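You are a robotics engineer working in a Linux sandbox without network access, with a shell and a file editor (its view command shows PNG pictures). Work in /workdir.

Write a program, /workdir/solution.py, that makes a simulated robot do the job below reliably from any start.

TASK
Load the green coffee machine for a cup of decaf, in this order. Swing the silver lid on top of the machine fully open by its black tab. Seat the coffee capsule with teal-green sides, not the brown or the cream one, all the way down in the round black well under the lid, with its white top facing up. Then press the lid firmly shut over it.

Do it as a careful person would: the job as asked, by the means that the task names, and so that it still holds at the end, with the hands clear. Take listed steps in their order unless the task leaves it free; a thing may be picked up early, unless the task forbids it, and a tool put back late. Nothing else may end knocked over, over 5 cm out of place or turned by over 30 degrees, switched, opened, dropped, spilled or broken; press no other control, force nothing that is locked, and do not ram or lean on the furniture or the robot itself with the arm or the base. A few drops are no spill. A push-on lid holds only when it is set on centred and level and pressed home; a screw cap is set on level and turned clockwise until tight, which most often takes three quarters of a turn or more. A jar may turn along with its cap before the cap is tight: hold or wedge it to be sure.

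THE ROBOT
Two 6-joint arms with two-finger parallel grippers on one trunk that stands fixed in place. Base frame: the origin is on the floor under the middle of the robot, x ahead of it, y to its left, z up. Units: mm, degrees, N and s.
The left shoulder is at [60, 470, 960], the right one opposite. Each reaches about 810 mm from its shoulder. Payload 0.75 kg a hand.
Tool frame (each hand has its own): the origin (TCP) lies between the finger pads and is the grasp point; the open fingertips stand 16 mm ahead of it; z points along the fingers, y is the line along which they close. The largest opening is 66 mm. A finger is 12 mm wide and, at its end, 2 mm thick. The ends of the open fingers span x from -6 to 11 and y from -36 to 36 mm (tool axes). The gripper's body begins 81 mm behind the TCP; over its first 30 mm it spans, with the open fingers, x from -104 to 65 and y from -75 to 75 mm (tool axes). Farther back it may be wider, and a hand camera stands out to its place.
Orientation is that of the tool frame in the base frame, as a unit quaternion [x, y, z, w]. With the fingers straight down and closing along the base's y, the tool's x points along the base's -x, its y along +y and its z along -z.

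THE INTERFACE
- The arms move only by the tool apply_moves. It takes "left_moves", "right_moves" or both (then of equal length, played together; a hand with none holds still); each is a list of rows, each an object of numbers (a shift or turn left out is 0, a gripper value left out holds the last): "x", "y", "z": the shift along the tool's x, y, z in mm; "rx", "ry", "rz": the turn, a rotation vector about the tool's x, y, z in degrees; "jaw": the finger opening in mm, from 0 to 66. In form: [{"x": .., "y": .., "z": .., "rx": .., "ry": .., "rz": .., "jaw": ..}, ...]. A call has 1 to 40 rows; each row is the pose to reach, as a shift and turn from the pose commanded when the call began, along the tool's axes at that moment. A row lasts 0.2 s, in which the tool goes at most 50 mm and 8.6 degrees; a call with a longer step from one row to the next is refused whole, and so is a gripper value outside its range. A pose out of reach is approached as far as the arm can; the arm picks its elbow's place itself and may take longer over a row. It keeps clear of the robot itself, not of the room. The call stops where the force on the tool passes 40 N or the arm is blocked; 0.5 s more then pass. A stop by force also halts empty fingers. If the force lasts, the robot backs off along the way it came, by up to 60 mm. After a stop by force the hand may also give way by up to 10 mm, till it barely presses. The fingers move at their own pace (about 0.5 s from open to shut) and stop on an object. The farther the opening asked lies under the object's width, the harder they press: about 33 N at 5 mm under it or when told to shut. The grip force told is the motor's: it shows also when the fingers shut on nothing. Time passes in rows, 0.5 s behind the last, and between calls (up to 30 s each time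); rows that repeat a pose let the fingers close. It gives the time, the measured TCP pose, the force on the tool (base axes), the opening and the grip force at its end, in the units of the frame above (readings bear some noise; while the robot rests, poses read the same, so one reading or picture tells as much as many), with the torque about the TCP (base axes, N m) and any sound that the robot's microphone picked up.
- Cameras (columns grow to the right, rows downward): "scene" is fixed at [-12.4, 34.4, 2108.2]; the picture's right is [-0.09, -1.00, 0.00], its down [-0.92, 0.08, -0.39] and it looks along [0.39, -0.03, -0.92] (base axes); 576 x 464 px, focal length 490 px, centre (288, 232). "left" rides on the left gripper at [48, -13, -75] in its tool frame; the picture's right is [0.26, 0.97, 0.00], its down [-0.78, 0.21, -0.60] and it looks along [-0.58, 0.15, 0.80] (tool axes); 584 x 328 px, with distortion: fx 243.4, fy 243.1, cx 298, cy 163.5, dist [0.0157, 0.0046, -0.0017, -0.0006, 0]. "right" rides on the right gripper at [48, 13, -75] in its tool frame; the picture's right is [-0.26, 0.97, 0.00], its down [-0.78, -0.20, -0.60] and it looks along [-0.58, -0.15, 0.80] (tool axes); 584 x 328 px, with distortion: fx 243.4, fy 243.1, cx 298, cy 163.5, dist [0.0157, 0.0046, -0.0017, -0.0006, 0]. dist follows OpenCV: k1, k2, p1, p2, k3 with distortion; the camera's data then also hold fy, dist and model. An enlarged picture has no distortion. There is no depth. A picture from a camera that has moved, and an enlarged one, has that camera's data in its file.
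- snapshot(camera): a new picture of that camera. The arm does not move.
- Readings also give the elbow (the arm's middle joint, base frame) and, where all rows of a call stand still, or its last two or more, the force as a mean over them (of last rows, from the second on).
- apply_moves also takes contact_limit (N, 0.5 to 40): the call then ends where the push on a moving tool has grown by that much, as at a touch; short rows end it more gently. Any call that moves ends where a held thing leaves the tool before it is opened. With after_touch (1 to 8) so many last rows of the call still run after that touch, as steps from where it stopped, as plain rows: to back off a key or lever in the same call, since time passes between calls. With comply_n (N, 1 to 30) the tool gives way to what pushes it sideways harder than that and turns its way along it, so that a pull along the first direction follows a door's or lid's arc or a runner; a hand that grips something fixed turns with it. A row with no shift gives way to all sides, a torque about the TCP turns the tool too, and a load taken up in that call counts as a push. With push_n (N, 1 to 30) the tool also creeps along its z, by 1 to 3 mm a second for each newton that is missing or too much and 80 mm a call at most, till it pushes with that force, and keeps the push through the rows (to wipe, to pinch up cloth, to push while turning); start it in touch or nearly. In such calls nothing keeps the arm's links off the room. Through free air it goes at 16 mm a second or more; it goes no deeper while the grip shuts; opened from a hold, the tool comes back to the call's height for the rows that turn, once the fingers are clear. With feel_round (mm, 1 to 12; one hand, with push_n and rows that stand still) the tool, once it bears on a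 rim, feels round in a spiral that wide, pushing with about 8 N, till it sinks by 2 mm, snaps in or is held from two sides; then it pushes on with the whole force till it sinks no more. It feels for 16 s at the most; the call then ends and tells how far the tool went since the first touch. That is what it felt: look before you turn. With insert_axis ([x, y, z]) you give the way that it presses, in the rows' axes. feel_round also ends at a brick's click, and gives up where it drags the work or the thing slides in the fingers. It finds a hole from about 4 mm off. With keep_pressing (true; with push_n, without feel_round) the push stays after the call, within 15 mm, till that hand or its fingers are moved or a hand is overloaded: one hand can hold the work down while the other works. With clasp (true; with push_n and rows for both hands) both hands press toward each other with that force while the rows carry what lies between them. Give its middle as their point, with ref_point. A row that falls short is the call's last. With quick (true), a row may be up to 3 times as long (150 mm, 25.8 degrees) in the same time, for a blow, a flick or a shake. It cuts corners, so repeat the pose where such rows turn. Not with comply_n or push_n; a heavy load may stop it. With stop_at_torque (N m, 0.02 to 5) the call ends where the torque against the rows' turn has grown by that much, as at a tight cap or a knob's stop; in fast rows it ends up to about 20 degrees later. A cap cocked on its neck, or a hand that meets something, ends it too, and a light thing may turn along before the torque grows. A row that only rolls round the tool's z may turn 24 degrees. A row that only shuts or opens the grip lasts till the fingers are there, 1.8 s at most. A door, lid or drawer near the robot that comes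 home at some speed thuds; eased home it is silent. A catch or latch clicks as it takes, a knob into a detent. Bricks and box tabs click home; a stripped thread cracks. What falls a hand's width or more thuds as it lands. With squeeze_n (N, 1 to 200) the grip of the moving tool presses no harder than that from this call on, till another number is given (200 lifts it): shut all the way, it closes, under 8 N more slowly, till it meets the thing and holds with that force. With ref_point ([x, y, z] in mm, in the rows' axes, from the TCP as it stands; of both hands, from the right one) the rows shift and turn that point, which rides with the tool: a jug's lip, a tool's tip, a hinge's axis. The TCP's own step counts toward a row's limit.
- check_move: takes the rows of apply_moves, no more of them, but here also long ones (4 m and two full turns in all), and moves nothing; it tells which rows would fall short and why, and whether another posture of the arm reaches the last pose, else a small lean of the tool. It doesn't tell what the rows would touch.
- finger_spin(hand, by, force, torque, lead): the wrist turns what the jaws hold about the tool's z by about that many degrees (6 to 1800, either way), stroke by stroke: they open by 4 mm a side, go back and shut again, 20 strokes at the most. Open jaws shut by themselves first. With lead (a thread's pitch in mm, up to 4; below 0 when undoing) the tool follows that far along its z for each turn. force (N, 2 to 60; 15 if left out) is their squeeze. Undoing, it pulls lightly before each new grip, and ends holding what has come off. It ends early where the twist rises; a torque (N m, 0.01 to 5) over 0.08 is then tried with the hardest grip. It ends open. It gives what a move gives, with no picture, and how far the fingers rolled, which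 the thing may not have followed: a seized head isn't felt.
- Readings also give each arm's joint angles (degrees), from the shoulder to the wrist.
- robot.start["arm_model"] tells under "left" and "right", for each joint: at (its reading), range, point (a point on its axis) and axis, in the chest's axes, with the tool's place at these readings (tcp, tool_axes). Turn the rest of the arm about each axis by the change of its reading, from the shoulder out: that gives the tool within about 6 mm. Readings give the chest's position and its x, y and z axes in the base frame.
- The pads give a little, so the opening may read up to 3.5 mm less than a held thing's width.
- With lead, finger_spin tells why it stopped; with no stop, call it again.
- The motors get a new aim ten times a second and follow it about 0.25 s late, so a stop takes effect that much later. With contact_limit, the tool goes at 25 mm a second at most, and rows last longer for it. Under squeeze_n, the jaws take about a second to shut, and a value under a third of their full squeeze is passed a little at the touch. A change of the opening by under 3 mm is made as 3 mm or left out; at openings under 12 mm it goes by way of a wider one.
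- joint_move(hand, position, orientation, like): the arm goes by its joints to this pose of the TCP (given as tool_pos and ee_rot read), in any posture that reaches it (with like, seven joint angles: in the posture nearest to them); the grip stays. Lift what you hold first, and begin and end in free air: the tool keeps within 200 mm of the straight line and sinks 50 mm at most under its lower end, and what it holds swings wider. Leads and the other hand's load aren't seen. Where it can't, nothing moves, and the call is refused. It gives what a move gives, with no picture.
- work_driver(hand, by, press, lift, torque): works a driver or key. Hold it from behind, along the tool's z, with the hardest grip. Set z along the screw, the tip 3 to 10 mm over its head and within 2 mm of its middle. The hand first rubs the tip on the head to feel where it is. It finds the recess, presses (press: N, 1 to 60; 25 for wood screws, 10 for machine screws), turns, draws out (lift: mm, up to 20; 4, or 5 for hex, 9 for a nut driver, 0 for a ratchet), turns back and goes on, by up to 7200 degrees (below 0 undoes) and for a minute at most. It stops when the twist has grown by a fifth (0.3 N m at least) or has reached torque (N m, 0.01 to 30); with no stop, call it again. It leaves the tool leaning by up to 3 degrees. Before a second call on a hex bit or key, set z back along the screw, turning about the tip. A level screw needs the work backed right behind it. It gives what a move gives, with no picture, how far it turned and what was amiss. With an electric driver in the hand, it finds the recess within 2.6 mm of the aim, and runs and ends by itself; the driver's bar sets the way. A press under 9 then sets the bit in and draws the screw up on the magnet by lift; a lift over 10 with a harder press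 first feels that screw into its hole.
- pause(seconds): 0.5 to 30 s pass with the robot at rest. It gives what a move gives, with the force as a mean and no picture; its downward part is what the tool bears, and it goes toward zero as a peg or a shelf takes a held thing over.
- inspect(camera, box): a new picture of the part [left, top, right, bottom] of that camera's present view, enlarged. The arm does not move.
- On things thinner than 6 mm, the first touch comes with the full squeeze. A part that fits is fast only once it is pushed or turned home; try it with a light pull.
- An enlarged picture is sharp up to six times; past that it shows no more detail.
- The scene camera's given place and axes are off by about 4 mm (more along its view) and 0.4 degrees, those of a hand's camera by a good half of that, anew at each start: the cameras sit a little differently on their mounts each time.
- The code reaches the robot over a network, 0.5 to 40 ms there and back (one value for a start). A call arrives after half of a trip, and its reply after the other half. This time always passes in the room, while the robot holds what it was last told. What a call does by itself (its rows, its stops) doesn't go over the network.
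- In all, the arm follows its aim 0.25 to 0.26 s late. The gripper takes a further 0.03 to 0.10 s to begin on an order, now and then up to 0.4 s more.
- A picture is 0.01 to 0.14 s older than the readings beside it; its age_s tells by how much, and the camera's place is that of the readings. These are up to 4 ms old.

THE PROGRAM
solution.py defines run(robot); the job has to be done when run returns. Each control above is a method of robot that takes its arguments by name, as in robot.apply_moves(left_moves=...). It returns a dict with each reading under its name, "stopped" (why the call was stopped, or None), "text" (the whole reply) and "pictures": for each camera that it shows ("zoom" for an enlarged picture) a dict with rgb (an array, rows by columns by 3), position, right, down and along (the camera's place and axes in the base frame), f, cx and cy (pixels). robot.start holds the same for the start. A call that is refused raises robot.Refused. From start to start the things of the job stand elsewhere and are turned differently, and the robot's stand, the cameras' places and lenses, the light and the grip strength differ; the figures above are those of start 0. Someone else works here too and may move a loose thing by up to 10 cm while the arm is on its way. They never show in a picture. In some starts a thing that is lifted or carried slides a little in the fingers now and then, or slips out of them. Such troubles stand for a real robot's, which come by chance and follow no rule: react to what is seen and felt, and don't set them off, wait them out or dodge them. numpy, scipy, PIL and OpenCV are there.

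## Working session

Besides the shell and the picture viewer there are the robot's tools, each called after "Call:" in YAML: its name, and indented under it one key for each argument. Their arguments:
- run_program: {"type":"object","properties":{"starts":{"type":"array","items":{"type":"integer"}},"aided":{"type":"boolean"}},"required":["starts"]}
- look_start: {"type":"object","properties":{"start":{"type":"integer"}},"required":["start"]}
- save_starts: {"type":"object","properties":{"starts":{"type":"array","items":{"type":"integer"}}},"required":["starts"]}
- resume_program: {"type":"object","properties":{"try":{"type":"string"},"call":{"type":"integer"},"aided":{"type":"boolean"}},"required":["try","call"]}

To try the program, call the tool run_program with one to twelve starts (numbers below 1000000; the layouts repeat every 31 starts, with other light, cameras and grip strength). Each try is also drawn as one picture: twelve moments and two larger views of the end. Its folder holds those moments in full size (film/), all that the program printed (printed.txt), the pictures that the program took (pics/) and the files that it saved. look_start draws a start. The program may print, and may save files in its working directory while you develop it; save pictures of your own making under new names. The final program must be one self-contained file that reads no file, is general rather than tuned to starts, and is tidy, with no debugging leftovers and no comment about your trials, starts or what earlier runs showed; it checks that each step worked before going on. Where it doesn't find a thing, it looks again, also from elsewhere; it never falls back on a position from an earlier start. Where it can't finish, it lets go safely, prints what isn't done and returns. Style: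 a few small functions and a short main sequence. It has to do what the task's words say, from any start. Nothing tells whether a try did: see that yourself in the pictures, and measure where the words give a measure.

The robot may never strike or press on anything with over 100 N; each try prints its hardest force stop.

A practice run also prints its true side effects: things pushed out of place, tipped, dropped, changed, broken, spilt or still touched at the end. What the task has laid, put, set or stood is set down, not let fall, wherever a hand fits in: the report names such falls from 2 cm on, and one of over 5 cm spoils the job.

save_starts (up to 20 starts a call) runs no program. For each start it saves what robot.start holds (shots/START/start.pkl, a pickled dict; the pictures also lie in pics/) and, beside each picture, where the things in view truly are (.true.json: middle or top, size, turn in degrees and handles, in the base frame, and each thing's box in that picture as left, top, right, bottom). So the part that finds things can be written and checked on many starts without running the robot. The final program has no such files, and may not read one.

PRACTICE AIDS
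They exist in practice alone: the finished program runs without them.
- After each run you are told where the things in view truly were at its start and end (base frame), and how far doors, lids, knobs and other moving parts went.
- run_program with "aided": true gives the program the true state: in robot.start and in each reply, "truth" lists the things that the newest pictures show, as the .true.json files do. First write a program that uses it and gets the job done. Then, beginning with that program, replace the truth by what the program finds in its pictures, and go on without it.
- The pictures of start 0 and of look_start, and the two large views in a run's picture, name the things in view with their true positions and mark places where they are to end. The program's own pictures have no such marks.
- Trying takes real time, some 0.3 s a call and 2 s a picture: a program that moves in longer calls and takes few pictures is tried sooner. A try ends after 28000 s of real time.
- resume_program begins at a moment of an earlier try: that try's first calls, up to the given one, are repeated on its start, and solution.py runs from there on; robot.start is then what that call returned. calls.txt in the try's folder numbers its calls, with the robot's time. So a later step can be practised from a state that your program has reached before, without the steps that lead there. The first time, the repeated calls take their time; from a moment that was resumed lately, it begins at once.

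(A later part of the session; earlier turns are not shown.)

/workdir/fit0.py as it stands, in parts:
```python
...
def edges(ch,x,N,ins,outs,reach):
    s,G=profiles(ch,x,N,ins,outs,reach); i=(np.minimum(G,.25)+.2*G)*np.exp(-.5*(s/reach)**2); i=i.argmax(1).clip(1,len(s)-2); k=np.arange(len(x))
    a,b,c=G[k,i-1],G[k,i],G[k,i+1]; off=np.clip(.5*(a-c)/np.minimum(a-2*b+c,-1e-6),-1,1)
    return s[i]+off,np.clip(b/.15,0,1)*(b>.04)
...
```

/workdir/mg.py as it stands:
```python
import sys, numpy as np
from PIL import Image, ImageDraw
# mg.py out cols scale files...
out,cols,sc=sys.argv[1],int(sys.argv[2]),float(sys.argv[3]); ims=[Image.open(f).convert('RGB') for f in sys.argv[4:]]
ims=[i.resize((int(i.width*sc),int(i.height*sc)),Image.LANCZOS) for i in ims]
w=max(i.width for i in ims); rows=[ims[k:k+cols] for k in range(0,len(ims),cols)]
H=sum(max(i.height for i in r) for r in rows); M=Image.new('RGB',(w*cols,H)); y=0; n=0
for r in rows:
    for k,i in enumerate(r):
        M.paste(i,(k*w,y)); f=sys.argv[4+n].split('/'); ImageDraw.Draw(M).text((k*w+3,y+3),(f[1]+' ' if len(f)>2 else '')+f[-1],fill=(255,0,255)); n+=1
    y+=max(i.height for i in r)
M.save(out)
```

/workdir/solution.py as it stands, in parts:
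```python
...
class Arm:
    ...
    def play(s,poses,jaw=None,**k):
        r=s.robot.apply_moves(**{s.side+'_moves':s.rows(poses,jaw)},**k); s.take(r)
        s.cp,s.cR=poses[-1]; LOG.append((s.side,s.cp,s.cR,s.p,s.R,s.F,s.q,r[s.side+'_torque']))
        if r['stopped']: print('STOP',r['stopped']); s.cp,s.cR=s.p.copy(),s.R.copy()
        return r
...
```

View /workdir/v/a.png

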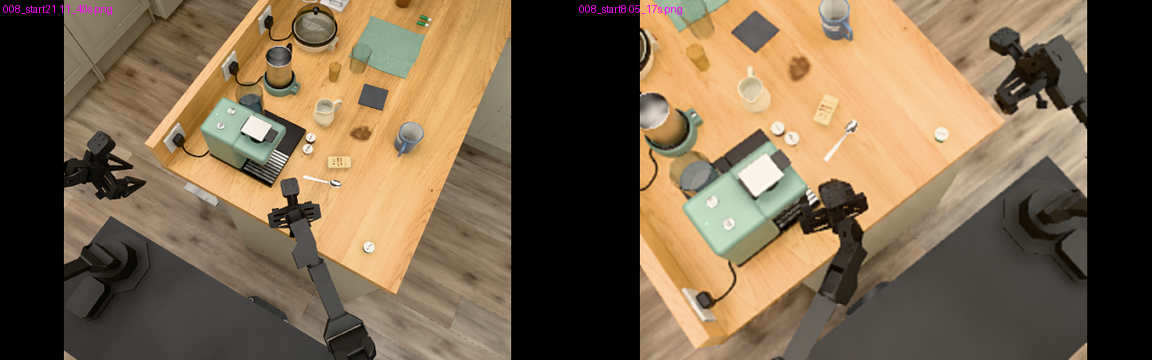

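```bash
cd /workdir; mkdir -p src; cat > src/a_geom.py <<'E'
"""Load the coffee machine: swing its lid open, seat the decaf capsule, press the lid shut.

Things are found in the scene picture and measured again with the hand cameras, by fitting
the outlines of simple solids. The left hand works at the machine; the right hand brings the
capsule within its reach. Lengths are in mm, angles in degrees; a pose is (point, rotation).
"""
import itertools

import cv2
import numpy as np
from scipy.ndimage import map_coordinates
from scipy.spatial import ConvexHull
from scipy.spatial.transform import Rotation

X, Y, Z = np.eye(3)


class Unfinished(Exception):
    """A step could not be done."""


# ---------------------------------------------------------------- geometry

def turn(vector):
    """The rotation by a rotation vector in degrees."""
    return cv2.Rodrigues(np.radians(np.asarray(vector, float)))[0]


def rotvec(R):
    return Rotation.from_matrix(R).as_rotvec(degrees=True)


def length(v):
    return np.linalg.norm(v, axis=-1)


def heading(v):
    return np.degrees(np.arctan2(v[1], v[0]))


def tool(tilt, yaw):
    """The hand leaning from straight down toward a heading, its fingers closing level."""
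    return turn(yaw * Z) @ turn((180 - tilt) * Y)


def between(a, b, step, angle):
    """Poses on the straight way from a to b, without a itself."""
    w = rotvec(b[1] @ a[1].T)
    n = int(np.ceil(max(length(b[0] - a[0]) / step, length(w) / angle, 1e-6)))
    return [(a[0] + (b[0] - a[0]) * t, turn(w * t) @ a[1]) for t in np.arange(1, n + 1) / n]


# ---------------------------------------------------------------- shapes

CAPSULE_RADIUS, CAPSULE_HEIGHT = 17.5, 25.0
WELL_HEIGHT = 32.0
MACHINE_HEIGHT = 200.0
PIVOT = np.array([0.0, 41.0, 37.0])
LID_OPEN = 100.0


def block(x, y, z, radius):
    """Surface points of a box with rounded edges."""
    ways = np.array([w for w in itertools.product((-1, -0.4, 0.4, 1), repeat=3) if 1 in np.abs(w)])
    low, high = np.transpose([x, y, z])
    return np.where(ways > 0, high - radius, low + radius) + radius * ways / length(ways)[:, None]


def drum(radius, bottom, top):
    angles = np.linspace(0, 2 * np.pi, 40, endpoint=False)
    return np.array([[radius * np.cos(a), radius * np.sin(a), z] for z in (bottom, top) for a in angles])


def solid(colour, points):
    return colour, points, np.unique(ConvexHull(points).equations.round(6), axis=0)


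def swung(points, angle):
    return (np.asarray(points, float) - PIVOT) @ turn(-angle * X).T + PIVOT


def machine_shape(lid):
    """The machine's top with the lid at an angle. The origin is the well's floor, +y leads to the hinge."""
    return [solid("black", swung(block((-20, 20), (-60, -31), (35, 41), 2), lid)),
            solid("silver", swung(block((-31.7, 31.7), (-33, 40), (33.3, 41.2), 1.5), lid)),
            solid("black", drum(28, 0, WELL_HEIGHT)),
            solid("black", block((-24, 24), (37, 47), (-2, 31), 2)),
            solid("green", block((-70, 70), (-60, 175), (-50, 0), 11))]


CAPSULE_SHAPE = [solid("green", drum(CAPSULE_RADIUS, 0, CAPSULE_HEIGHT)),
                 solid("white", drum(CAPSULE_RADIUS - 0.6, CAPSULE_HEIGHT - 1, CAPSULE_HEIGHT + 0.1))]


def finger_points(gap, side):
    """A finger in the tool frame, with a margin."""
    sections = ((20, (-7, 11), 5), (-33, (-28, 25), 28), (-55, (-34, 32), 31))
    return np.array([(x, side * (gap / 2 + y), z) for z, xs, wide in sections for x in xs for y in (-3, wide)])


E
cat > src/b_vision.py <<'E'
# ---------------------------------------------------------------- fitting shapes to pictures

class View:
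    """A picture without distortion, with its camera and the two colour cues that are used."""

    def __init__(self, picture):
        self.rgb = picture["rgb"]
        self.eye = np.array(picture["position"], float)
        self.axes = np.column_stack([picture[k] for k in ("right", "down", "along")])
        self.f = np.array([picture["f"], picture.get("fy", picture["f"])])
        self.centre = np.array([picture["cx"], picture["cy"]])
        self.size = np.array(self.rgb.shape[1::-1])
        self.hidden = np.zeros(self.rgb.shape[:2], np.uint8)
        red, green, blue = cv2.split(cv2.GaussianBlur(self.rgb.astype(np.float32), (0, 0), 1.0))
        self.cues = {"black": -np.sqrt((red + green + blue) / 3 + 2) / 6,
                     "green": 4 * (green - red) / (green + red + 40)}

    def depth(self, points):
        return (points - self.eye) @ self.axes[:, 2]

    def pixels(self, points):
        seen = (points - self.eye) @ self.axes
        return seen[..., :2] / seen[..., 2:] * self.f + self.centre

    def rays(self, pixels):
        flat = (np.asarray(pixels, float) - self.centre) / self.f
        return flat @ self.axes[:, :2].T + self.axes[:, 2]

    def at_height(self, pixels, z):
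        ray = self.rays(pixels)
        return self.eye + ray * (z - self.eye[2]) / ray[..., 2:]

    def hide(self, points):
        corners = self.pixels(points[self.depth(points) > 3]).clip(-2e4, 2e4).astype(np.int32)
        cv2.fillConvexPoly(self.hidden, cv2.convexHull(corners), 1)

    def box_round(self, points):
        """The part of the picture, of the picture's proportions, that shows these points."""
        px = self.pixels(points)
        low, high = px.min(0), px.max(0)
        span = self.size * np.clip(((high - low) / self.size).max(), 1 / 6, 1)
        corner = np.clip((low + high - span) / 2, 0, self.size - span)
        return [int(v) for v in (*corner, *(corner + span))]


def first_hit(shape, eye, rays):
    """For each ray, the number of the solid that it meets first, or -1."""
    reach = []
    for _, _, planes in shape:
        slope = rays @ planes[:, :3].T + 1e-12
        t = -(planes[:, :3] @ eye + planes[:, 3]) / slope
        enter, leave = np.where(slope < 0, t, 0).max(1), np.where(slope > 0, t, np.inf).min(1)
        reach.append(np.where(enter < leave, enter, np.inf))
    return np.where(np.isfinite(np.min(reach, 0)), np.argmin(reach, 0), -1)


def outline(view, shape, pose, spacing=4.0):
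    """Points on the visible outlines of a shape: their place, the way in the picture in which
    a cue falls off there, whether that cue is "black" (else "green"), and their solid."""
    p, R = pose
    parts = []
    for k, (_, points, _) in enumerate(shape):
        points = points @ R.T + p
        points = points[view.depth(points) > 10]
        if len(points) < 4:
            continue
        ring = points[ConvexHull(view.pixels(points)).vertices]
        ring = np.vstack([ring, ring[:1]])
        sides = np.diff(view.pixels(ring), axis=0)
        run = np.r_[0, np.cumsum(length(sides))]
        at = np.arange(0, run[-1], spacing)
        out = sides[np.searchsorted(run, at, "right") - 1] @ [[0, -1], [1, 0]]
        parts.append((np.transpose([np.interp(at, run, c) for c in ring.T]),
                      out / length(out)[:, None], np.full(len(at), k)))
    if not parts:
        return np.zeros((0, 3)), np.zeros((0, 2)), np.zeros(0, bool), np.zeros(0, int)
    points, out, owner = map(np.concatenate, zip(*parts))
    px = view.pixels(points)
    keep = ((px > 3) & (px < view.size - 4)).all(1)
    keep[keep] = view.hidden[px[keep, 1].astype(int), px[keep, 0].astype(int)] == 0
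    points, out, owner, px = points[keep], out[keep], owner[keep], px[keep]
    inner, outer = (first_hit(shape, (view.eye - p) @ R, view.rays(px + s * out) @ R) for s in (-1.5, 1.5))
    colours = np.array([s[0] for s in shape] + ["none"])
    a, b = colours[inner], colours[outer]
    black = (a == "black") | (b == "black")
    sign = np.where(black, 1.0 * (a == "black") - (b == "black"), 1.0 * (a == "green") - (b == "green"))
    keep = (inner == owner) & (sign != 0)
    return points[keep], (out * sign[:, None])[keep], black[keep], owner[keep]


def find_edges(view, px, out, black, reach):
    """How far along its normal the picture's edge lies from each point, and how clear it is."""
    steps = np.arange(-reach - 1.0, reach + 2)
    at = (px[:, None] + steps[:, None] * out[:, None] - 0.5).T[::-1]
    dark, green = (map_coordinates(view.cues[c], at, order=1, mode="nearest") for c in ("black", "green"))
    cue = np.where(black, dark, green)
    fall, steps = cue[:-2] - cue[2:], steps[1:-1]
    merit = (np.minimum(fall, 0.25) + 0.2 * fall) * np.exp(-0.5 * (steps[:, None] / reach) ** 2)
    best, n = merit.argmax(0).clip(1, len(steps) - 2), np.arange(len(px))
    a, b, c = fall[best - 1, n], fall[best, n], fall[best + 1, n]
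    finer = np.clip(0.5 * (a - c) / np.minimum(a - 2 * b + c, -1e-6), -1, 1)
    return steps[best] + finer, np.clip(b / 0.15, 0, 1) * (b > 0.04)


def slide(view, shape, pose, reach, blur=3.0):
    """Slide a shape across the picture, by up to reach pixels, to where its outline suits best."""
    points, out, black, _ = outline(view, shape, pose)
    slopes = {c: np.pad(np.clip(np.gradient(cv2.GaussianBlur(cue, (0, 0), blur)), -0.2 / blur, 0.2 / blur),
                        ((0, 0), (reach, reach), (reach, reach))) for c, cue in view.cues.items()}
    score = np.zeros((2 * reach + 1,) * 2)
    for (u, v), normal, dark in zip(view.pixels(points).astype(int), out, black):
        down, right = slopes["black" if dark else "green"][:, v:v + 2 * reach + 1, u:u + 2 * reach + 1]
        score -= normal[0] * right + normal[1] * down
    shift = np.array(np.unravel_index(score.argmax(), score.shape)[::-1]) - reach
    return (pose[0] + view.axes[:, :2] @ (shift / view.f) * view.depth(pose[0]), pose[1]), score.max()


def agreement(view, shape, pose, part=None):
    """The share of a shape's outline, or of one solid's, that lies on edges of the picture."""
    points, out, black, owner = outline(view, shape, pose)
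    miss, clear = find_edges(view, view.pixels(points), out, black, 4)
    good = ((clear > 0) & (np.abs(miss) < 2.5))[(owner == part) | (part is None)]
    return good.sum() / max(len(good), 12)


def fit(view, shape, pose, doubt, reaches=(16, 12, 8, 6, 4, 4)):
    """Move a shape so that its outline lies on the picture's edges. doubt tells how far the
    given pose may be off, along and about x, y and z."""
    p, R = pose
    firm = 1 / np.square(doubt)
    for reach in reaches:
        points, out, black, _ = outline(view, shape, (p, R))
        px = view.pixels(points)
        miss, clear = find_edges(view, px, out, black, reach)
        motions = [*np.eye(3), *(np.radians(np.cross(axis, points - p)) for axis in np.eye(3))]
        J = np.transpose([((view.pixels(points + 0.01 * m) - px) * out).sum(1) * 100 for m in motions])
        back, step = np.r_[pose[0] - p, rotvec(pose[1] @ R.T)], np.zeros(6)
        for _ in range(5):
            weight = clear / 9 / (1 + (3 * (miss - J @ step) / reach) ** 2)
            step = np.linalg.solve(J.T * weight @ J + np.diag(firm), J.T @ (weight * miss) + firm * back)
        p, R = p + step[:3], turn(step[3:]) @ R
    return (p, R), agreement(view, shape, (p, R))


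E
cat > src/c_arm.py <<'E'
# ---------------------------------------------------------------- the arms

class Arm:
    """One arm. Its poses are true ones, as far as the hand camera has told how the readings
    are off; its commands lead the joints by the dead band of their friction."""

    JOINTS = [0, 1, 3, 4, 5, 6]

    def __init__(self, robot, side):
        self.robot, self.side = robot, side
        model, chest = robot.start["arm_model"][side], np.array(robot.start["chest position"])
        self.zero, self.limits, self.axes, self.pivots = (
            np.array(model[k], float)[self.JOINTS] for k in ("at", "range", "axis", "point"))
        self.pivots += chest
        self.tip = np.array(model["tcp"]) + chest, Rotation.from_matrix(np.transpose(model["tool_axes"])).as_matrix()
        self.shift, self.twist = np.zeros(3), np.eye(3)
        self.play = np.array([0.17, 1.05, 0.65, 0.17, 0.4, 0.15])
        self.slack = np.zeros(6)
        self.note(robot.start)
        self.aim, self.aim_q = self.read, self.q
        camera = View(robot.start["pictures"][side])
        self.camera, self.mount = camera, ((camera.eye - self.read[0]) @ self.read[1], self.read[1].T @ camera.axes)

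    def forward(self, q):
        R, t, pivots, axes = np.eye(3), np.zeros(3), [], []
        for axis, pivot, angle in zip(self.axes, self.pivots, q - self.zero):
            pivots.append(R @ pivot + t)
            axes.append(R @ axis)
            joint = turn(axis * angle)
            t, R = t + R @ (pivot - joint @ pivot), R @ joint
        return (R @ self.tip[0] + t, R @ self.tip[1]), np.array(pivots), np.array(axes)

    def inverse(self, pose, q):
        """The joint angles near q that give a pose as read, and by how much they miss it."""
        for _ in range(60):
            (p, R), pivots, axes = self.forward(q)
            miss = np.r_[pose[0] - p, 3.5 * rotvec(pose[1] @ R.T)]
            if length(miss) < 0.02:
                break
            J = np.vstack([np.radians(np.cross(axes, p - pivots)).T, 3.5 * axes.T])
            step = np.linalg.solve(J.T @ J + 0.005 * np.eye(6), J.T @ miss)
            q = np.clip(q + step / max(1, np.abs(step).max() / 15), *self.limits.T)
        return q, length(miss)

    def stretch(self, pose):
        """The wrist's distance from the shoulder, as a share of the most that it can be."""
        shoulder, elbow, wrist = self.pivots[[1, 2, 4]]
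        hand = length(self.tip[0] - wrist)
        return length(pose[0] - hand * pose[1][:, 2] - shoulder) / (length(elbow - shoulder) + length(wrist - elbow))

    def note(self, reply):
        self.read = np.array(reply[self.side + "_tool_pos"]), Rotation.from_quat(reply[self.side + "_ee_rot"]).as_matrix()
        self.q = self.inverse(self.read, np.array(reply[self.side + "_joint angles"])[self.JOINTS])[0]
        self.gap, self.force = reply[self.side + "_finger_gap"], np.array(reply[self.side + "_contact_force"])
        self.heard = str(reply.get("heard") or "")

    @property
    def pose(self):
        return self.read[0] + self.shift, self.twist @ self.read[1]

    def send(self, aims, jaw=None, **options):
        """Command these poses in one call; tell whether it ran to its end."""
        p, R = self.aim
        rows = [dict(zip(("x", "y", "z", "rx", "ry", "rz"), map(float, [*(a - p) @ R, *rotvec(R.T @ b)])),
                     **({} if jaw is None else {"jaw": float(jaw)})) for a, b in aims]
        reply = self.robot.apply_moves(**{self.side + "_moves": rows}, **options)
        self.note(reply)
        if reply["stopped"]:
            self.aim, self.aim_q, self.slack = self.read, self.q, np.zeros(6)
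        else:
            self.aim = aims[-1]
            self.aim_q = self.inverse(self.aim, self.q)[0]
        return not reply["stopped"]

    def follow(self, path, jaw=None):
        """Go along closely spaced poses in one call; tell whether it ran to its end."""
        q, slack, aims = self.q, self.slack, [self.aim]
        sag, before = self.aim_q - self.q - slack, (self.q, slack)
        for p, R in path:
            goal, miss = self.inverse((p - self.shift, self.twist.T @ R), q)
            if miss > 2:
                raise Unfinished(f"the {self.side} arm cannot reach {np.round(p)}")
            q, slack = goal, np.clip(slack + 15 * (goal - q), -self.play, self.play)
            aims += between(aims[-1], self.forward(np.clip(q + sag + slack, *self.limits.T))[0], 45, 8)
        self.slack = slack
        if not all(self.send(aims[i:i + 40], jaw) for i in range(1, len(aims), 40)):
            return False
        crossed = (np.abs(q - before[0]) < 3) & (np.abs(slack - before[1]) > 1.9 * self.play)
        self.play = self.play + crossed * np.clip(0.4 * (q - self.q) * np.sign(slack), -0.2 * self.play, 0.2 * self.play)
        self.slack = np.where(crossed, np.sign(slack) * self.play, slack)
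        return True

    def go(self, p, R=None, within=12.0, jaw=None, step=25.0, tries=7):
        """Go straight to a pose and correct until the readings are there."""
        goal, stops = (np.asarray(p, float), self.pose[1] if R is None else R), 0
        for _ in range(tries):
            stops += not self.follow(between(self.pose, goal, step, 5), jaw)
            if length(self.pose[0] - goal[0]) < within:
                return True
            if stops > 2:
                raise Unfinished(f"the {self.side} arm is held up on its way")
        return False

    def grip(self, jaw, **options):
        self.send([self.aim] * 3, jaw, **options)

    def look(self, points):
        """An enlarged picture of these points from the hand camera, with the fingers hidden."""
        p, R = self.pose
        self.camera.eye, self.camera.axes = p + R @ self.mount[0], R @ self.mount[1]
        reply = self.robot.inspect(camera=self.side, box=self.camera.box_round(points))
        view = View(reply["pictures"]["zoom"])
        view.eye, view.axes = p + self.twist @ (view.eye - self.read[0]), self.twist @ view.axes
        for side in (-1, 1):
            view.hide(finger_points(self.gap, side) @ R.T + p)
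        return view

    def correct(self, seen, true):
        """A thing whose pose is known was seen at another: put that down to the readings."""
        back = true[1] @ seen[1].T
        self.shift = true[0] + back @ (self.pose[0] - seen[0]) - self.read[0]
        self.twist = back @ self.twist


E
cat > src/x1.py <<'E'
import pickle
np.set_printoptions(precision=1,suppress=True,linewidth=200)
def TR(r): return {t['name']:t for t in r['truth']}
def tr(robot,name):
    t=TR(robot.snapshot(camera='scene')).get(name); return t and {k:t[k] for k in t if k in('centre','tilt','now')}
_f=Arm.follow; _g=Arm.go; ERR=[]
def follow(s,path,jaw=None):
    ok=_f(s,path,jaw); ERR.append(round(float(length(s.pose[0]-path[-1][0])),1) if ok else 'STOP'); return ok
def go(s,*a,**k):
    ERR.clear(); r=_g(s,*a,**k)
    if len(ERR)>1: print('  go',s.side,ERR,s.play.round(2).tolist()[1:3])
    return r
Arm.follow=follow; Arm.go=go
def sight(arm,shape,pose,pts,doubt=(15,15,15,4,4,4),held=None):
    v=arm.look(pts@pose[1].T+pose[0])
    if held is not None: v.hide(held)
    seen,_=slide(v,shape,pose,int(v.f[0]/4)); seen,g=fit(v,shape,seen,doubt); s0=arm.shift
    arm.correct(seen,pose); print('sight',arm.side,round(g,2),'shift',arm.shift,'twist',rotvec(arm.twist)); return g
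MP=block((-45,45),(-85,65),(-15,55),1); CP=block((-45,45),(-45,45),(-20,45),1)
PINCH=np.array([2,0,9.])
def pick(robot,A,C,R,h):
    g=C+h*Z-R@PINCH
    A.go(g-60*R[:,2]+50*Z,R,jaw=66); A.go(g-55*R[:,2],R,within=5)
    sight(A,CAPSULE_SHAPE,(C,np.eye(3)),CP,(15,15,15,4,4,.1))
    A.go(g-25*R[:,2],R,within=3)
    sight(A,CAPSULE_SHAPE,(C,np.eye(3)),CP,(15,15,15,4,4,.1))
    A.go(g,R,within=1.2,step=8)
    sight(A,CAPSULE_SHAPE,(C,np.eye(3)),CP,(15,15,15,4,4,.1)); print('off',A.pose[0]-g)
    A.grip(0,squeeze_n=12); print('gap',A.gap,tr(robot,'decaf coffee capsule'))
    A.go(g+30*Z,R,step=8); print('lifted',A.pose[0]+R@PINCH-(h-12.5)*Z,A.gap,tr(robot,'decaf coffee capsule'))
    A.look(CP+A.pose[0]-25*Z)
def run(robot):
    T=TR(robot.start); W=np.array(T['coffee machine capsule well']['top']); M=(W,np.eye(3))
    C=np.array(T['decaf coffee capsule']['centre'])-12*Z
    L=Arm(robot,'left'); A=Arm(robot,'right'); rest=(np.array([280,380,1230.]),tool(45,-20))
    L.go(*rest); L.go(W+[-130,-10,85],tool(62,0)); sight(L,machine_shape(0),M,MP)
    L.go(W+[-80,-45,45],tool(68,0),within=4); sight(L,machine_shape(0),M,MP)
    F=tool(75,0)
    def tip(a,r=90,x=2): return W+PIVOT+[x,-r*np.cos(np.radians(a)),r*np.sin(np.radians(a))]-16*F[:,2]
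    L.go(tip(-11,x=-40),F,jaw=0,within=2); L.go(tip(-11),F,step=8,within=3)
    for a0,a1 in [(-11,15),(15,45),(45,75),(75,92)]:
        L.follow([(tip(a),F) for a in np.linspace(a0,a1,8)[1:]]); print(a1,L.pose[0]-tip(a1),L.force,tr(robot,'coffee machine lid')['now'],L.heard)
    L.go(tip(82,x=-5),F); L.go(tip(82,x=-70),F); L.go(*rest,jaw=66); print(tr(robot,'coffee machine lid'))
    S=np.array([W[0]-115,min(W[1]-135,10),C[2]])
    R=tool(33,heading(C-A.pivots[1])); pick(robot,A,C,R,18)
    R2=tool(33,heading(S-A.pivots[1])); g=S+18*Z-R2@PINCH
    A.go(g+30*Z,R2,within=4); print('carried',A.pose[0]+R2@PINCH-5.5*Z,A.gap,tr(robot,'decaf coffee capsule'))
    A.go(g,R2,within=2,step=6,tries=2); print('down',A.pose[0]+R2@PINCH-5.5*Z,A.gap,tr(robot,'decaf coffee capsule'))
    A.grip(60); A.go(g-50*R2[:,2]+20*Z,R2); A.go([300,-400,1150],tool(20,10))
    C=np.array(tr(robot,'decaf coffee capsule')['centre'])-12*Z; print('staged',C,S)
    R=tool(57,-30); L.go(W+[-180,-70,30],tool(62,-25)); pick(robot,L,C,R,21)
    def hold(c,R): return c+21*Z-R@PINCH
    tilt=next(t for t in range(57,80,2) if L.stretch((hold(W+45*Z,tool(t,5)),tool(t,5)))<.93); R=tool(tilt,5); print('tilt',tilt)
    L.go(hold(W+[-115,-50,10],R),tool(62,-10)); L.go(hold(W+[-110,-20,45],R),R,within=5)
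    cap=lambda: drum(22,-24,8)+L.pose[0]+L.pose[1]@PINCH
    for x,z in [(-110,45),(-55,40),(0,40)]:
        L.go(hold(W+[x,-2,z],R),R,within=1.5 if x>-100 else 5); sight(L,machine_shape(100),M,MP,held=cap())
        print('cap',L.pose[0]+R@PINCH-8.5*Z,L.gap,tr(robot,'decaf coffee capsule'),tr(robot,'coffee machine lid'))
    L.go(hold(W+[0,-1,37],R),R,within=1.2)
    L.go(hold(W+[0,-1,18],R),R,within=1.5,step=4,tries=3); print('in',L.pose[0]+R@PINCH-8.5*Z,L.force,tr(robot,'decaf coffee capsule'))
    L.look(MP+W); L.grip(44); print('let go',tr(robot,'decaf coffee capsule'))
    L.go(hold(W+[-10,-2,40],R),R,step=8); L.go(W+[-130,-10,100],R); L.look(MP+W)
    sc=View(robot.start['pictures']['scene']); robot.inspect(camera='scene',box=sc.box_round(MP+W))
    L.go(tip(118,80,-70),F,jaw=0,within=4); L.go(tip(118,80,0),F,within=4)
    for a0,a1 in [(118,95),(95,70),(70,45),(45,20)]:
        L.follow([(tip(a,80,0),F) for a in np.linspace(a0,a1,8)[1:]]); h=L.heard; robot.pause(seconds=1); print(a1,L.pose[0]-tip(a1,80,0),tr(robot,'coffee machine lid')['now'],h)
    R=tool(max(tilt,60),0); p=W+[0,-45,41]-R@[4,0,16]
    L.go(p+22*Z,R,within=3); L.go(p+8*Z,R,within=3)
    for k in range(9):
        L.send([(L.aim[0]-4*Z,L.aim[1])]); print(k,L.pose[0]-p,L.force,tr(robot,'coffee machine lid')['now'],L.heard)
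    L.go(p+40*Z,R); L.go(*rest)
E
cat src/a_geom.py src/b_vision.py src/c_arm.py src/x1.py > solution.py; python3 - <<'E'
exec(open('/workdir/solution.py').read())
print(tool(0,0).round(2), tool(90,0).round(2))
E
```

```text
[[-1.  0.  0.]
 [ 0.  1.  0.]
 [-0.  0. -1.]] [[ 0.  0.  1.]
 [ 0.  1.  0.]
 [-1.  0.  0.]]
```

Call:
run_program:
  starts: [0]
  aided: true

```text
start 0: the program crashed; ended at 70 s after 65 calls; force stops 0; side effects: none; picture: runs/009_start0/film.png
truly, at the start (base frame, mm): coffee machine lid middle [440.0, 101.0, 1173.0], turned to -0.0 degrees (shut 0.0, open 100.0); decaf coffee capsule middle [354.0, -266.0, 948.0], turned 43.0 degrees; coffee machine capsule well top [440.0, 105.0, 1136.0], turned 0.0 degrees; coffee machine plug middle [340.0, 373.0, 1026.0], turned 0.0 degrees; coffee machine cord middle [356.0, 327.0, 951.0]; coffee machine small cup key middle [410.0, 220.0, 1138.0], slid to -0.0 (shut 0.0, open 2.0); coffee machine large cup key middle [470.0, 220.0, 1138.0], slid to -0.0 (shut 0.0, open 2.0); coffee machine middle [497.0, 155.0, 1052.0], turned 0.0 degrees; coffee machine tank middle [568.0, 220.0, 1034.0], turned 0.0 degrees; milk frother plug middle [680.0, 373.0, 1026.0], turned 0.0 degrees
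truly, at the end (base frame, mm): coffee machine lid middle [440.0, 154.0, 1217.0], turned to 100.0 degrees (shut 0.0, open 100.0); coffee machine capsule well top [440.0, 105.0, 1136.0], turned 0.0 degrees; coffee machine small cup key middle [410.0, 220.0, 1138.0], slid to -0.0 (shut 0.0, open 2.0); coffee machine large cup key middle [470.0, 220.0, 1138.0], slid to -0.0 (shut 0.0, open 2.0); coffee machine middle [498.0, 155.0, 1052.0], turned 0.0 degrees; stirring spoon middle [480.0, -110.0, 940.0], turned -165.0 degrees; mild coffee capsule middle [555.0, -12.0, 948.0], turned 180.0 degrees; coffee machine tank middle [568.0, 220.0, 1034.0], turned 0.0 degrees; coffee machine plug middle [340.0, 373.0, 1026.0], turned 0.0 degrees; strong coffee capsule middle [600.0, 0.0, 948.0], turned 180.0 degrees; wrapped shortbread middle [570.0, -130.0, 943.0], turned -150.0 degrees; coffee machine cord middle [356.0, 327.0, 951.0]
truly, parts that move: coffee machine lid turns from 0 (shut) to 100 (open) degrees: -0 at the start, -0 to 100 on the way, 100 at the end; coffee machine small cup key slides from 0 (shut) to 2 (open) mm: -0 at the start, -0 to -0 on the way, -0 at the end; coffee machine large cup key slides from 0 (shut) to 2 (open) mm: -0 at the start, -0 to -0 on the way, -0 at the end

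sight left 0.79 shift [ -4.9 -11.    8.8] twist [ 0.8 -1.8 -0.5]
  go left [3.6, 3.5, 2.9] [1.05, 0.4]
15 [ 0.2  5.4 -0.7] [-1.3 -3.7 -6.2] 31.2 
45 [ 4.5  2.8 -0.8] [  8.2 -17.    5. ] 63.1 
75 [-1.9  0.6  3.1] [  5.8 -16.6   9. ] 86.1 
92 [-0.1 -3.3  0.7] [  7.4 -20.    8.8] 100.0 
{'centre': [440.0, 154.0, 1217.0], 'now': 100.0}
sight right 0.93 shift [4.5 6.3 8.9] twist [-4.5  3.6 -0. ]
sight right 0.95 shift [0.4 5.9 5.4] twist [-6.2  5.3  0. ]
  go right [2.0, 2.4, 1.0] [1.05, 0.44]
sight right 0.92 shift [-1.1  5.5  1.6] twist [-6.8  7.4  0.1]
off [-1.8  0.1 -4.5]
gap 31.9 {'centre': [353.0, -264.0, 949.0], 'tilt': 0}
lifted [ 353.  -267.9  983.9] 31.9 {'centre': [356.0, -267.0, 991.0], 'tilt': 3}
  go right [10.1, 2.5] [1.23, 0.44]
carried [326.7 -28.3 979.1] 31.9 {'centre': [327.0, -25.0, 985.0], 'tilt': 5}
  go right [3.0, 1.9] [1.18, 0.48]
down [325.2 -30.7 946.7] 31.9 {'centre': [324.0, -27.0, 952.0], 'tilt': 5}
staged [323. -28. 936.] [325. -30. 936.]
  go left [16.3, 3.3] [1.01, 0.51]
sight left 0.47 shift [  4.4   4.4 -30. ] twist [ 2.  -1.8 -0.5]
sight left 0.38 shift [ 11.5  19.6 -47.7] twist [ 1.6 -0.8 -0.6]
  go left [2.0, 2.7, 2.6, 1.9, 0.9] [1.06, 0.21]
sight left 0.27 shift [ 21.1  37.9 -71.7] twist [ 0.9  0.9 -0.6]
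off [  9.3  18.5 -24.8]
gap 0.0 {'centre': [319.0, 31.0, 948.0], 'tilt': 0}
lifted [322.2 -27.  977.3] 0.0 {'centre': [319.0, 31.0, 948.0], 'tilt': 0}
tilt 57
Traceback (most recent call last):
  File "solution.py", line 422, in run
    L.go(hold(W+[-115,-50,10],R),tool(62,-10)); L.go(hold(W+[-110,-20,45],R),R,within=5)
                                                ~~~~^^^^^^^^^^^^^^^^^^^^^^^^^^^^^^^^^^^^
  File "solution.py", line 378, in go
    ERR.clear(); r=_g(s,*a,**k)
                   ~~^^^^^^^^^^
  File "solution.py", line 341, in go
    stops += not self.follow(between(self.pose, goal, step, 5), jaw)
                 ~~~~~~~~~~~^^^^^^^^^^^^^^^^^^^^^^^^^^^^^^^^^^^^^^^^
  File "solution.py", line 376, in follow
    ok=_f(s,path,jaw); ERR.append(round(float(length(s.pose[0]-path[-1][0])),1) if ok else 'STOP'); return ok
  File "solution.py", line 326, in follow
    raise Unfinished(f"the {self.side} arm cannot reach {np.round(p)}")
<run_path>.Unfinished: the left arm cannot reach [ 324.   84. 1209.]
```

```bash
cd /workdir; python3 mg.py v/a.png 3 0.9 $(ls runs/009_start0/pics/*zoom.png | sed -n 2,10p)
```

```text
(no output)
```

View /workdir/v/a.png

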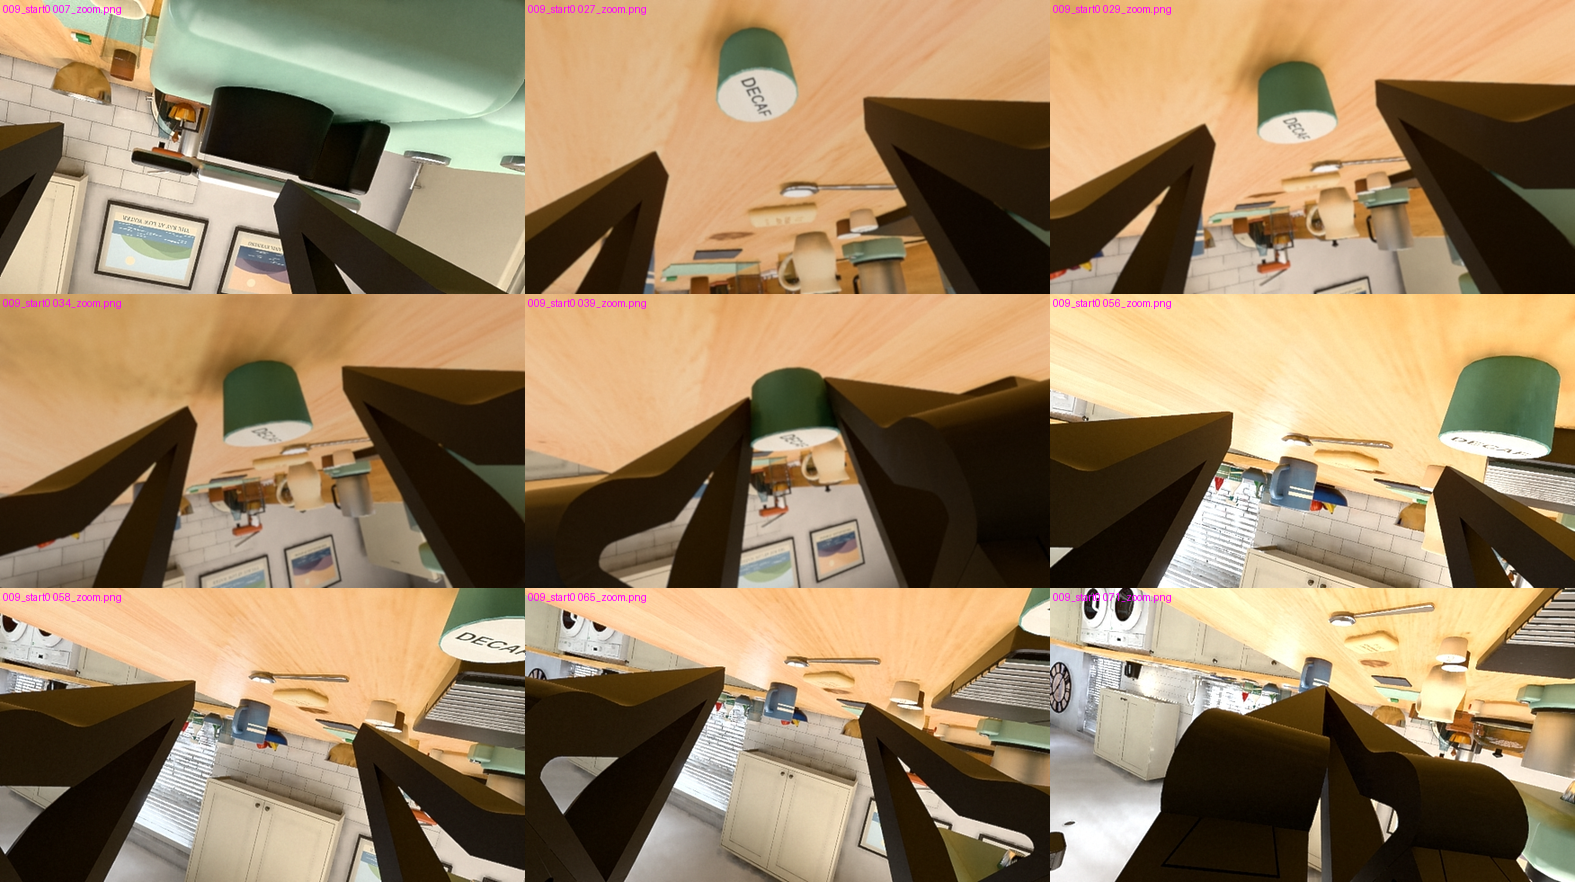

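```bash
cd /workdir; head -3 runs/009_start0/printed.txt; cat > dv.py <<'E'
import json,glob,pickle,sys
from PIL import Image
for f in ('a_geom','b_vision','c_arm'): exec(open(f'/workdir/src/{f}.py').read())
np.set_printoptions(precision=1,suppress=True,linewidth=200)
def load(f):
    p=json.load(open(f.replace('.png','.json'))); p={k:(np.array(v) if isinstance(v,list) else v) for k,v in p.items()}
    p['rgb']=np.array(Image.open(f).convert('RGB')); return p
def hand_pose(v,side):
    s=1 if side=='left' else -1
    M=np.array([[.258*s,.966,0],[-.78,.207*s,-.595],[-.575,.153*s,.803]]); U,_,V=np.linalg.svd(v.axes@M); R=U@V
    return v.eye-R@[48,-13*s,-75],R
def hview(f,side,gap):
    v=View(load(f)); p,R=hand_pose(v,side)
    for s in (-1,1): v.hide(finger_points(gap,s)@R.T+p)
    return v,p,R
def draw(v,shape,pose,sc=2,crop=None):
    im=cv2.resize(v.rgb,None,fx=sc,fy=sc,interpolation=cv2.INTER_CUBIC)
    P,o,b,k=outline(v,shape,pose); px=v.pixels(P); m,c=find_edges(v,px,o,b,4)
    for q,g in zip(px,(c>0)&(abs(m)<2.5)): cv2.circle(im,tuple((q*sc).astype(int)),1,(0,0,255) if g else (255,0,0),-1)
    if crop:
        c=(px.mean(0)*sc).astype(int); im=np.pad(im,((crop,crop),(crop,crop),(0,0)))[c[1]:c[1]+2*crop,c[0]:c[0]+2*crop]
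    return im
E
cat > t8.py <<'E'
exec(open('dv.py').read())
def shp(rb,rt,rw,h=25):
    return [solid('green',np.vstack([drum(rb,0,0.01),drum(rt,h-.01,h)])),solid('white',drum(rw,h-1,h+.1))]
items=[('027','right',[354,-266,936]),('029','right',[354,-266,936]),('034','right',[354,-266,936]),('056','left',[319,31,936])]
V=[(hview(f'runs/009_start0/pics/{n}_zoom.png',s,66),np.array(c,float)) for n,s,c in items]
for rb,rw in [(17.5,16.9),(16.5,16.9),(15.5,16.9),(16.5,16.3),(17.5,16.3)]:
    S=shp(rb,17.5,rw); print(rb,rw); ims=[]
    for (v,p,R),c in V:
        pose,_=slide(v,S,(c,np.eye(3)),120); pose,g=fit(v,S,pose,(15,15,15,6,6,.1),(16,12,8,6,4,4,3,3))
        P,o,b,k=outline(v,S,pose); m,cl=find_edges(v,v.pixels(P),o,b,4)
        print('   shift',c+pose[1].T@(p-pose[0])-p,'twist',rotvec(pose[1].T),round(g,2),'rms',np.sqrt(np.mean(m[cl>0]**2)).round(2)); ims.append(draw(v,S,pose,3,230))
    if (rb,rw)==(17.5,16.9): Image.fromarray(np.hstack(ims)).save('v/a.png')
E
python3 t8.py
```

```text
  go left [13.0, 1.4] [1.09, 0.52]
sight left 0.88 shift [-5.5 -7.9  7.4] twist [ 0.4 -2.8 -1.2]
sight left 0.79 shift [ -4.9 -11.    8.8] twist [ 0.8 -1.8 -0.5]
17.5 16.9
   shift [5.4 7.3 8.7] twist [-5.2  4.2  0. ] 0.94 rms 1.24
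   shift [-1.4  4.3  5.1] twist [-3.7  3.  -0. ] 0.92 rms 1.36
   shift [-2.1  4.6  2.1] twist [-3.   4.1 -0. ] 0.9 rms 1.32
   shift [ -7.6 -18.    9.2] twist [3.7 6.  0. ] 0.74 rms 1.68
16.5 16.9
   shift [7.4 8.1 4.4] twist [-4.6  3.   0. ] 0.97 rms 0.92
   shift [1.3 5.9 2.7] twist [-3.6  2.1 -0. ] 0.96 rms 0.94
   shift [0.4 6.1 0.6] twist [-4.1  2.8 -0. ] 0.95 rms 0.96
   shift [ -6.4 -16.2   8.8] twist [1.4 4.2 0. ] 0.85 rms 1.33
15.5 16.9
   shift [ 8.4  8.6 -0.1] twist [-3.7  1.  -0. ] 1.0 rms 0.59
   shift [3.9 7.4 0. ] twist [-3.2  0.5 -0. ] 1.0 rms 0.55
   shift [ 2.5  7.2 -0.4] twist [-3.   0.5 -0. ] 0.97 rms 0.6
   shift [ -3.6 -15.3   6.5] twist [ 0.4  2.3 -0. ] 0.93 rms 0.96
16.5 16.3
   shift [6.5 8.  6.9] twist [-5.   3.4  0. ] 0.7 rms 1.39
   shift [1.2 5.1 2.7] twist [-2.4  2.2 -0. ] 0.81 rms 1.34
   shift [0.2 5.8 0.8] twist [-3.3  3.  -0. ] 0.91 rms 1.03
   shift [ -6.  -16.5   8.5] twist [1.7 4.5 0. ] 0.75 rms 1.53
17.5 16.3
   shift [ 4.1  7.6 10.4] twist [-5.7  3.9  0. ] 0.61 rms 1.93
   shift [-0.2  3.5  3.8] twist [-1.3  3.7  0. ] 0.78 rms 1.41
   shift [-1.9  4.5  2. ] twist [-3.   4.9  0. ] 0.87 rms 1.19
   shift [ -7.6 -18.2   9.1] twist [3.9 6.  0. ] 0.72 rms 1.75
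```

View /workdir/v/a.png

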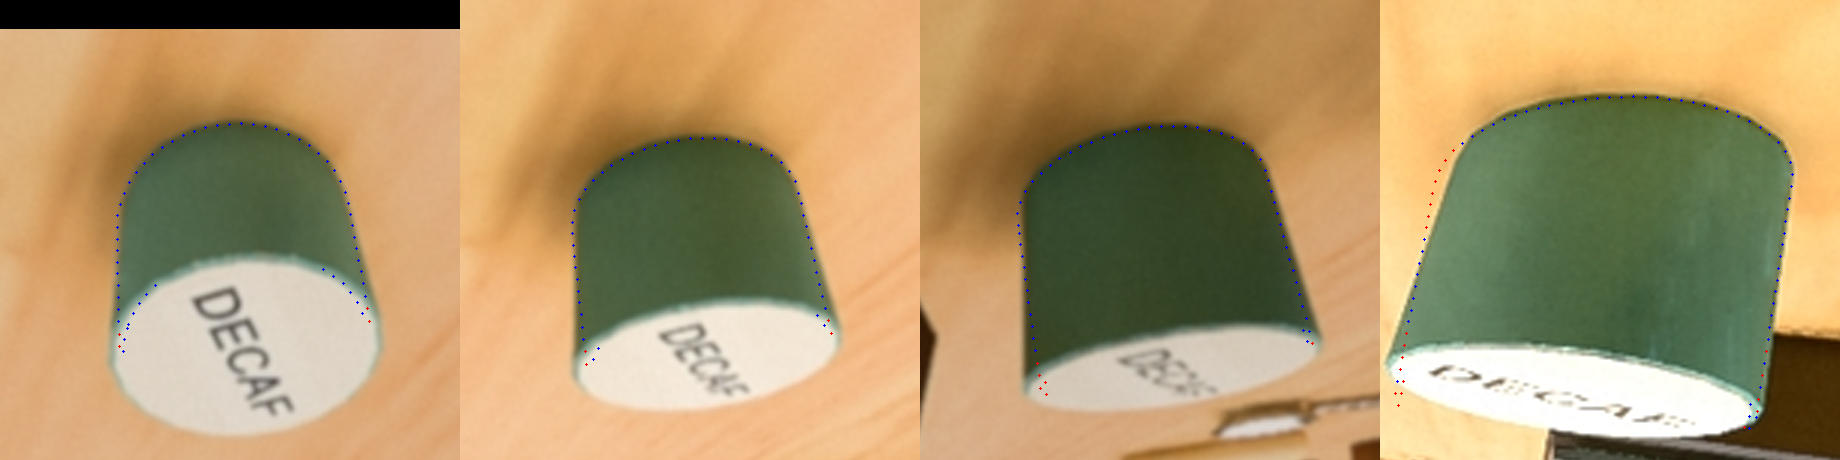

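```bash
cd /workdir; python3 - <<'E'
s=open('src/b_vision.py').read()
s=s.replace('''# ---------------------------------------------------------------- fitting shapes to pictures
''','''# ---------------------------------------------------------------- fitting shapes to pictures

CUES = ("black", "white", "green")

''')
s=s.replace('and the two colour cues that are used."""','and an image for each colour cue."""')
s=s.replace('''        self.cues = {"black": -np.sqrt((red + green + blue) / 3 + 2) / 6,
                     "green": 4 * (green - red) / (green + red + 40)}
''','''        self.cues = [-np.sqrt((red + green + blue) / 3 + 2) / 6,
                     np.minimum(red, blue) / 120,
                     4 * (green - red) / (green + red + 40)]
''')
s=s.replace('''a cue falls off there, whether that cue is "black" (else "green"), and their solid."""''','''a cue falls off there, the number of that cue, and that of their solid."""''')
s=s.replace("np.zeros(0, bool), np.zeros(0, int)","np.zeros(0, int), np.zeros(0, int)")
s=s.replace('''    colours = np.array([s[0] for s in shape] + ["none"])
    a, b = colours[inner], colours[outer]
    black = (a == "black") | (b == "black")
    sign = np.where(black, 1.0 * (a == "black") - (b == "black"), 1.0 * (a == "green") - (b == "green"))
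    keep = (inner == owner) & (sign != 0)
    return points[keep], (out * sign[:, None])[keep], black[keep], owner[keep]
''','''    cues = np.array([CUES.index(s[0]) if s[0] in CUES else len(CUES) for s in shape] + [len(CUES)])
    sign = np.sign(cues[outer] - cues[inner])
    keep = (inner == owner) & (sign != 0)
    return points[keep], (out * sign[:, None])[keep], np.minimum(cues[inner], cues[outer])[keep], owner[keep]
''')
s=s.replace("def find_edges(view, px, out, black, reach):","def find_edges(view, px, out, cue, reach):")
s=s.replace('''    dark, green = (map_coordinates(view.cues[c], at, order=1, mode="nearest") for c in ("black", "green"))
    cue = np.where(black, dark, green)
    fall, steps = cue[:-2] - cue[2:], steps[1:-1]
''','''    values = np.choose(cue, [map_coordinates(image, at, order=1, mode="nearest") for image in view.cues])
    fall, steps = values[:-2] - values[2:], steps[1:-1]
''')
s=s.replace('''    points, out, black, _ = outline(view, shape, pose)
    slopes = {c: np.pad(np.clip(np.gradient(cv2.GaussianBlur(cue, (0, 0), blur)), -0.2 / blur, 0.2 / blur),
                        ((0, 0), (reach, reach), (reach, reach))) for c, cue in view.cues.items()}
''','''    points, out, cue, _ = outline(view, shape, pose)
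    slopes = [np.pad(np.clip(np.gradient(cv2.GaussianBlur(image, (0, 0), blur)), -0.2 / blur, 0.2 / blur),
                     ((0, 0), (reach, reach), (reach, reach))) for image in view.cues]
''')
s=s.replace('''normal, dark in zip(view.pixels(points).astype(int), out, black):
        down, right = slopes["black" if dark else "green"][''','''normal, k in zip(view.pixels(points).astype(int), out, cue):
        down, right = slopes[k][''')
s=s.replace("out, black","out, cue")
open('src/b_vision.py','w').write(s)
E
cat > t8.py <<'E'
exec(open('dv.py').read())
def shp(rb,rt,rw,h=25):
    return [solid('green',np.vstack([drum(rb,0,0.01),drum(rt,h-.01,h)])),solid('white',drum(rw,h,h+.05))]
items=[('027','right',[354,-266,936]),('029','right',[354,-266,936]),('034','right',[354,-266,936]),('056','left',[319,31,936])]
V=[(hview(f'runs/009_start0/pics/{n}_zoom.png',s,66),np.array(c,float)) for n,s,c in items]
for rb,rw,h in [(15.5,17,25),(15,17,25),(14.5,17,25),(15,17.3,25),(15,16.7,25),(15,17,24.3),(15,17,25.7),(14.6,17,24.3)]:
    S=shp(rb,17.5,rw,h); ims=[]; o=[]
    for (v,p,R),c in V:
        pose,_=slide(v,S,(c,np.eye(3)),120); pose,g=fit(v,S,pose,(15,15,15,6,6,.1),(16,12,8,6,4,4,3,3))
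        P,oo,b,k=outline(v,S,pose); m,cl=find_edges(v,v.pixels(P),oo,b,4)
        o.append(f"{c+pose[1].T@(p-pose[0])-p}{rotvec(pose[1].T)[:2]} {np.sqrt(np.mean(m[cl>0]**2)):.2f}"); ims.append(draw(v,S,pose,3,230))
    print(rb,rw,h,' | '.join(o))
    if (rb,rw,h)==(15,17,25): Image.fromarray(np.hstack(ims)).save('v/a.png')
E
python3 t8.py
```

```text
15.5 17 25 [6.5 7.8 3. ][-3.7  0.9] 0.79 | [1.8 6.3 2.2][-3.   0.1] 0.90 | [1.1 6.5 0.9][-2.7 -0.6] 0.83 | [-10.9 -16.1   7.6][ 0.6 -0.6] 1.62
15 17 25 [6.9 8.1 1.5][-3.4  0. ] 0.70 | [3.  7.  1.4][-2.9 -0.4] 0.88 | [2.2 7.1 0.6][-2.6 -0.9] 0.80 | [ -9.7 -16.1   7.2][ 0.5 -0.8] 1.68
14.5 17 25 [7.2 8.1 0.4][-3.  -0.6] 0.66 | [4.  7.7 0.8][-2.9 -0.8] 0.89 | [3.  7.5 0.3][-2.6 -1.1] 0.82 | [ -8.5 -16.    6.9][ 0.4 -1. ] 1.77
15 17.3 25 [5.5 7.4 1.9][-3.1 -0.7] 0.60 | [2.4 6.9 1.6][-2.9 -0.9] 0.72 | [2.  7.  0.6][-2.6 -1.2] 0.70 | [-10.  -15.9   7.2][ 0.3 -1.1] 1.58
15 16.7 25 [8.4 8.8 1. ][-3.7  0.8] 0.80 | [3.6 7.2 1.3][-2.9  0.1] 1.01 | [2.3 7.1 0.6][-2.8 -0.6] 0.92 | [ -9.3 -16.2   7.3][ 0.6 -0.5] 1.73
15 17 24.3 [7.  8.1 0.2][-3.2 -0.4] 0.51 | [3.5 7.4 0.4][-2.9 -0.7] 0.60 | [ 2.9  7.5 -0.3][-2.6 -1.1] 0.49 | [ -7.4 -15.5   5.8][ 0.4 -1.1] 1.01
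15 17 25.7 [6.8 8.2 2.6][-3.6  0.2] 0.93 | [3.  7.  2.2][-3.  -0.4] 1.23 | [2.1 7.  1.3][-2.6 -0.8] 1.22 | [-13.  -16.6   9.4][ 0.3 -0.3] 1.67
14.6 17 24.3 [ 7.3  8.2 -0.7][-2.9 -0.9] 0.48 | [ 4.3  7.8 -0.1][-2.8 -1. ] 0.57 | [ 3.6  7.8 -0.5][-2.6 -1.3] 0.53 | [ -6.5 -15.5   5.4][ 0.3 -1.3] 1.07
```

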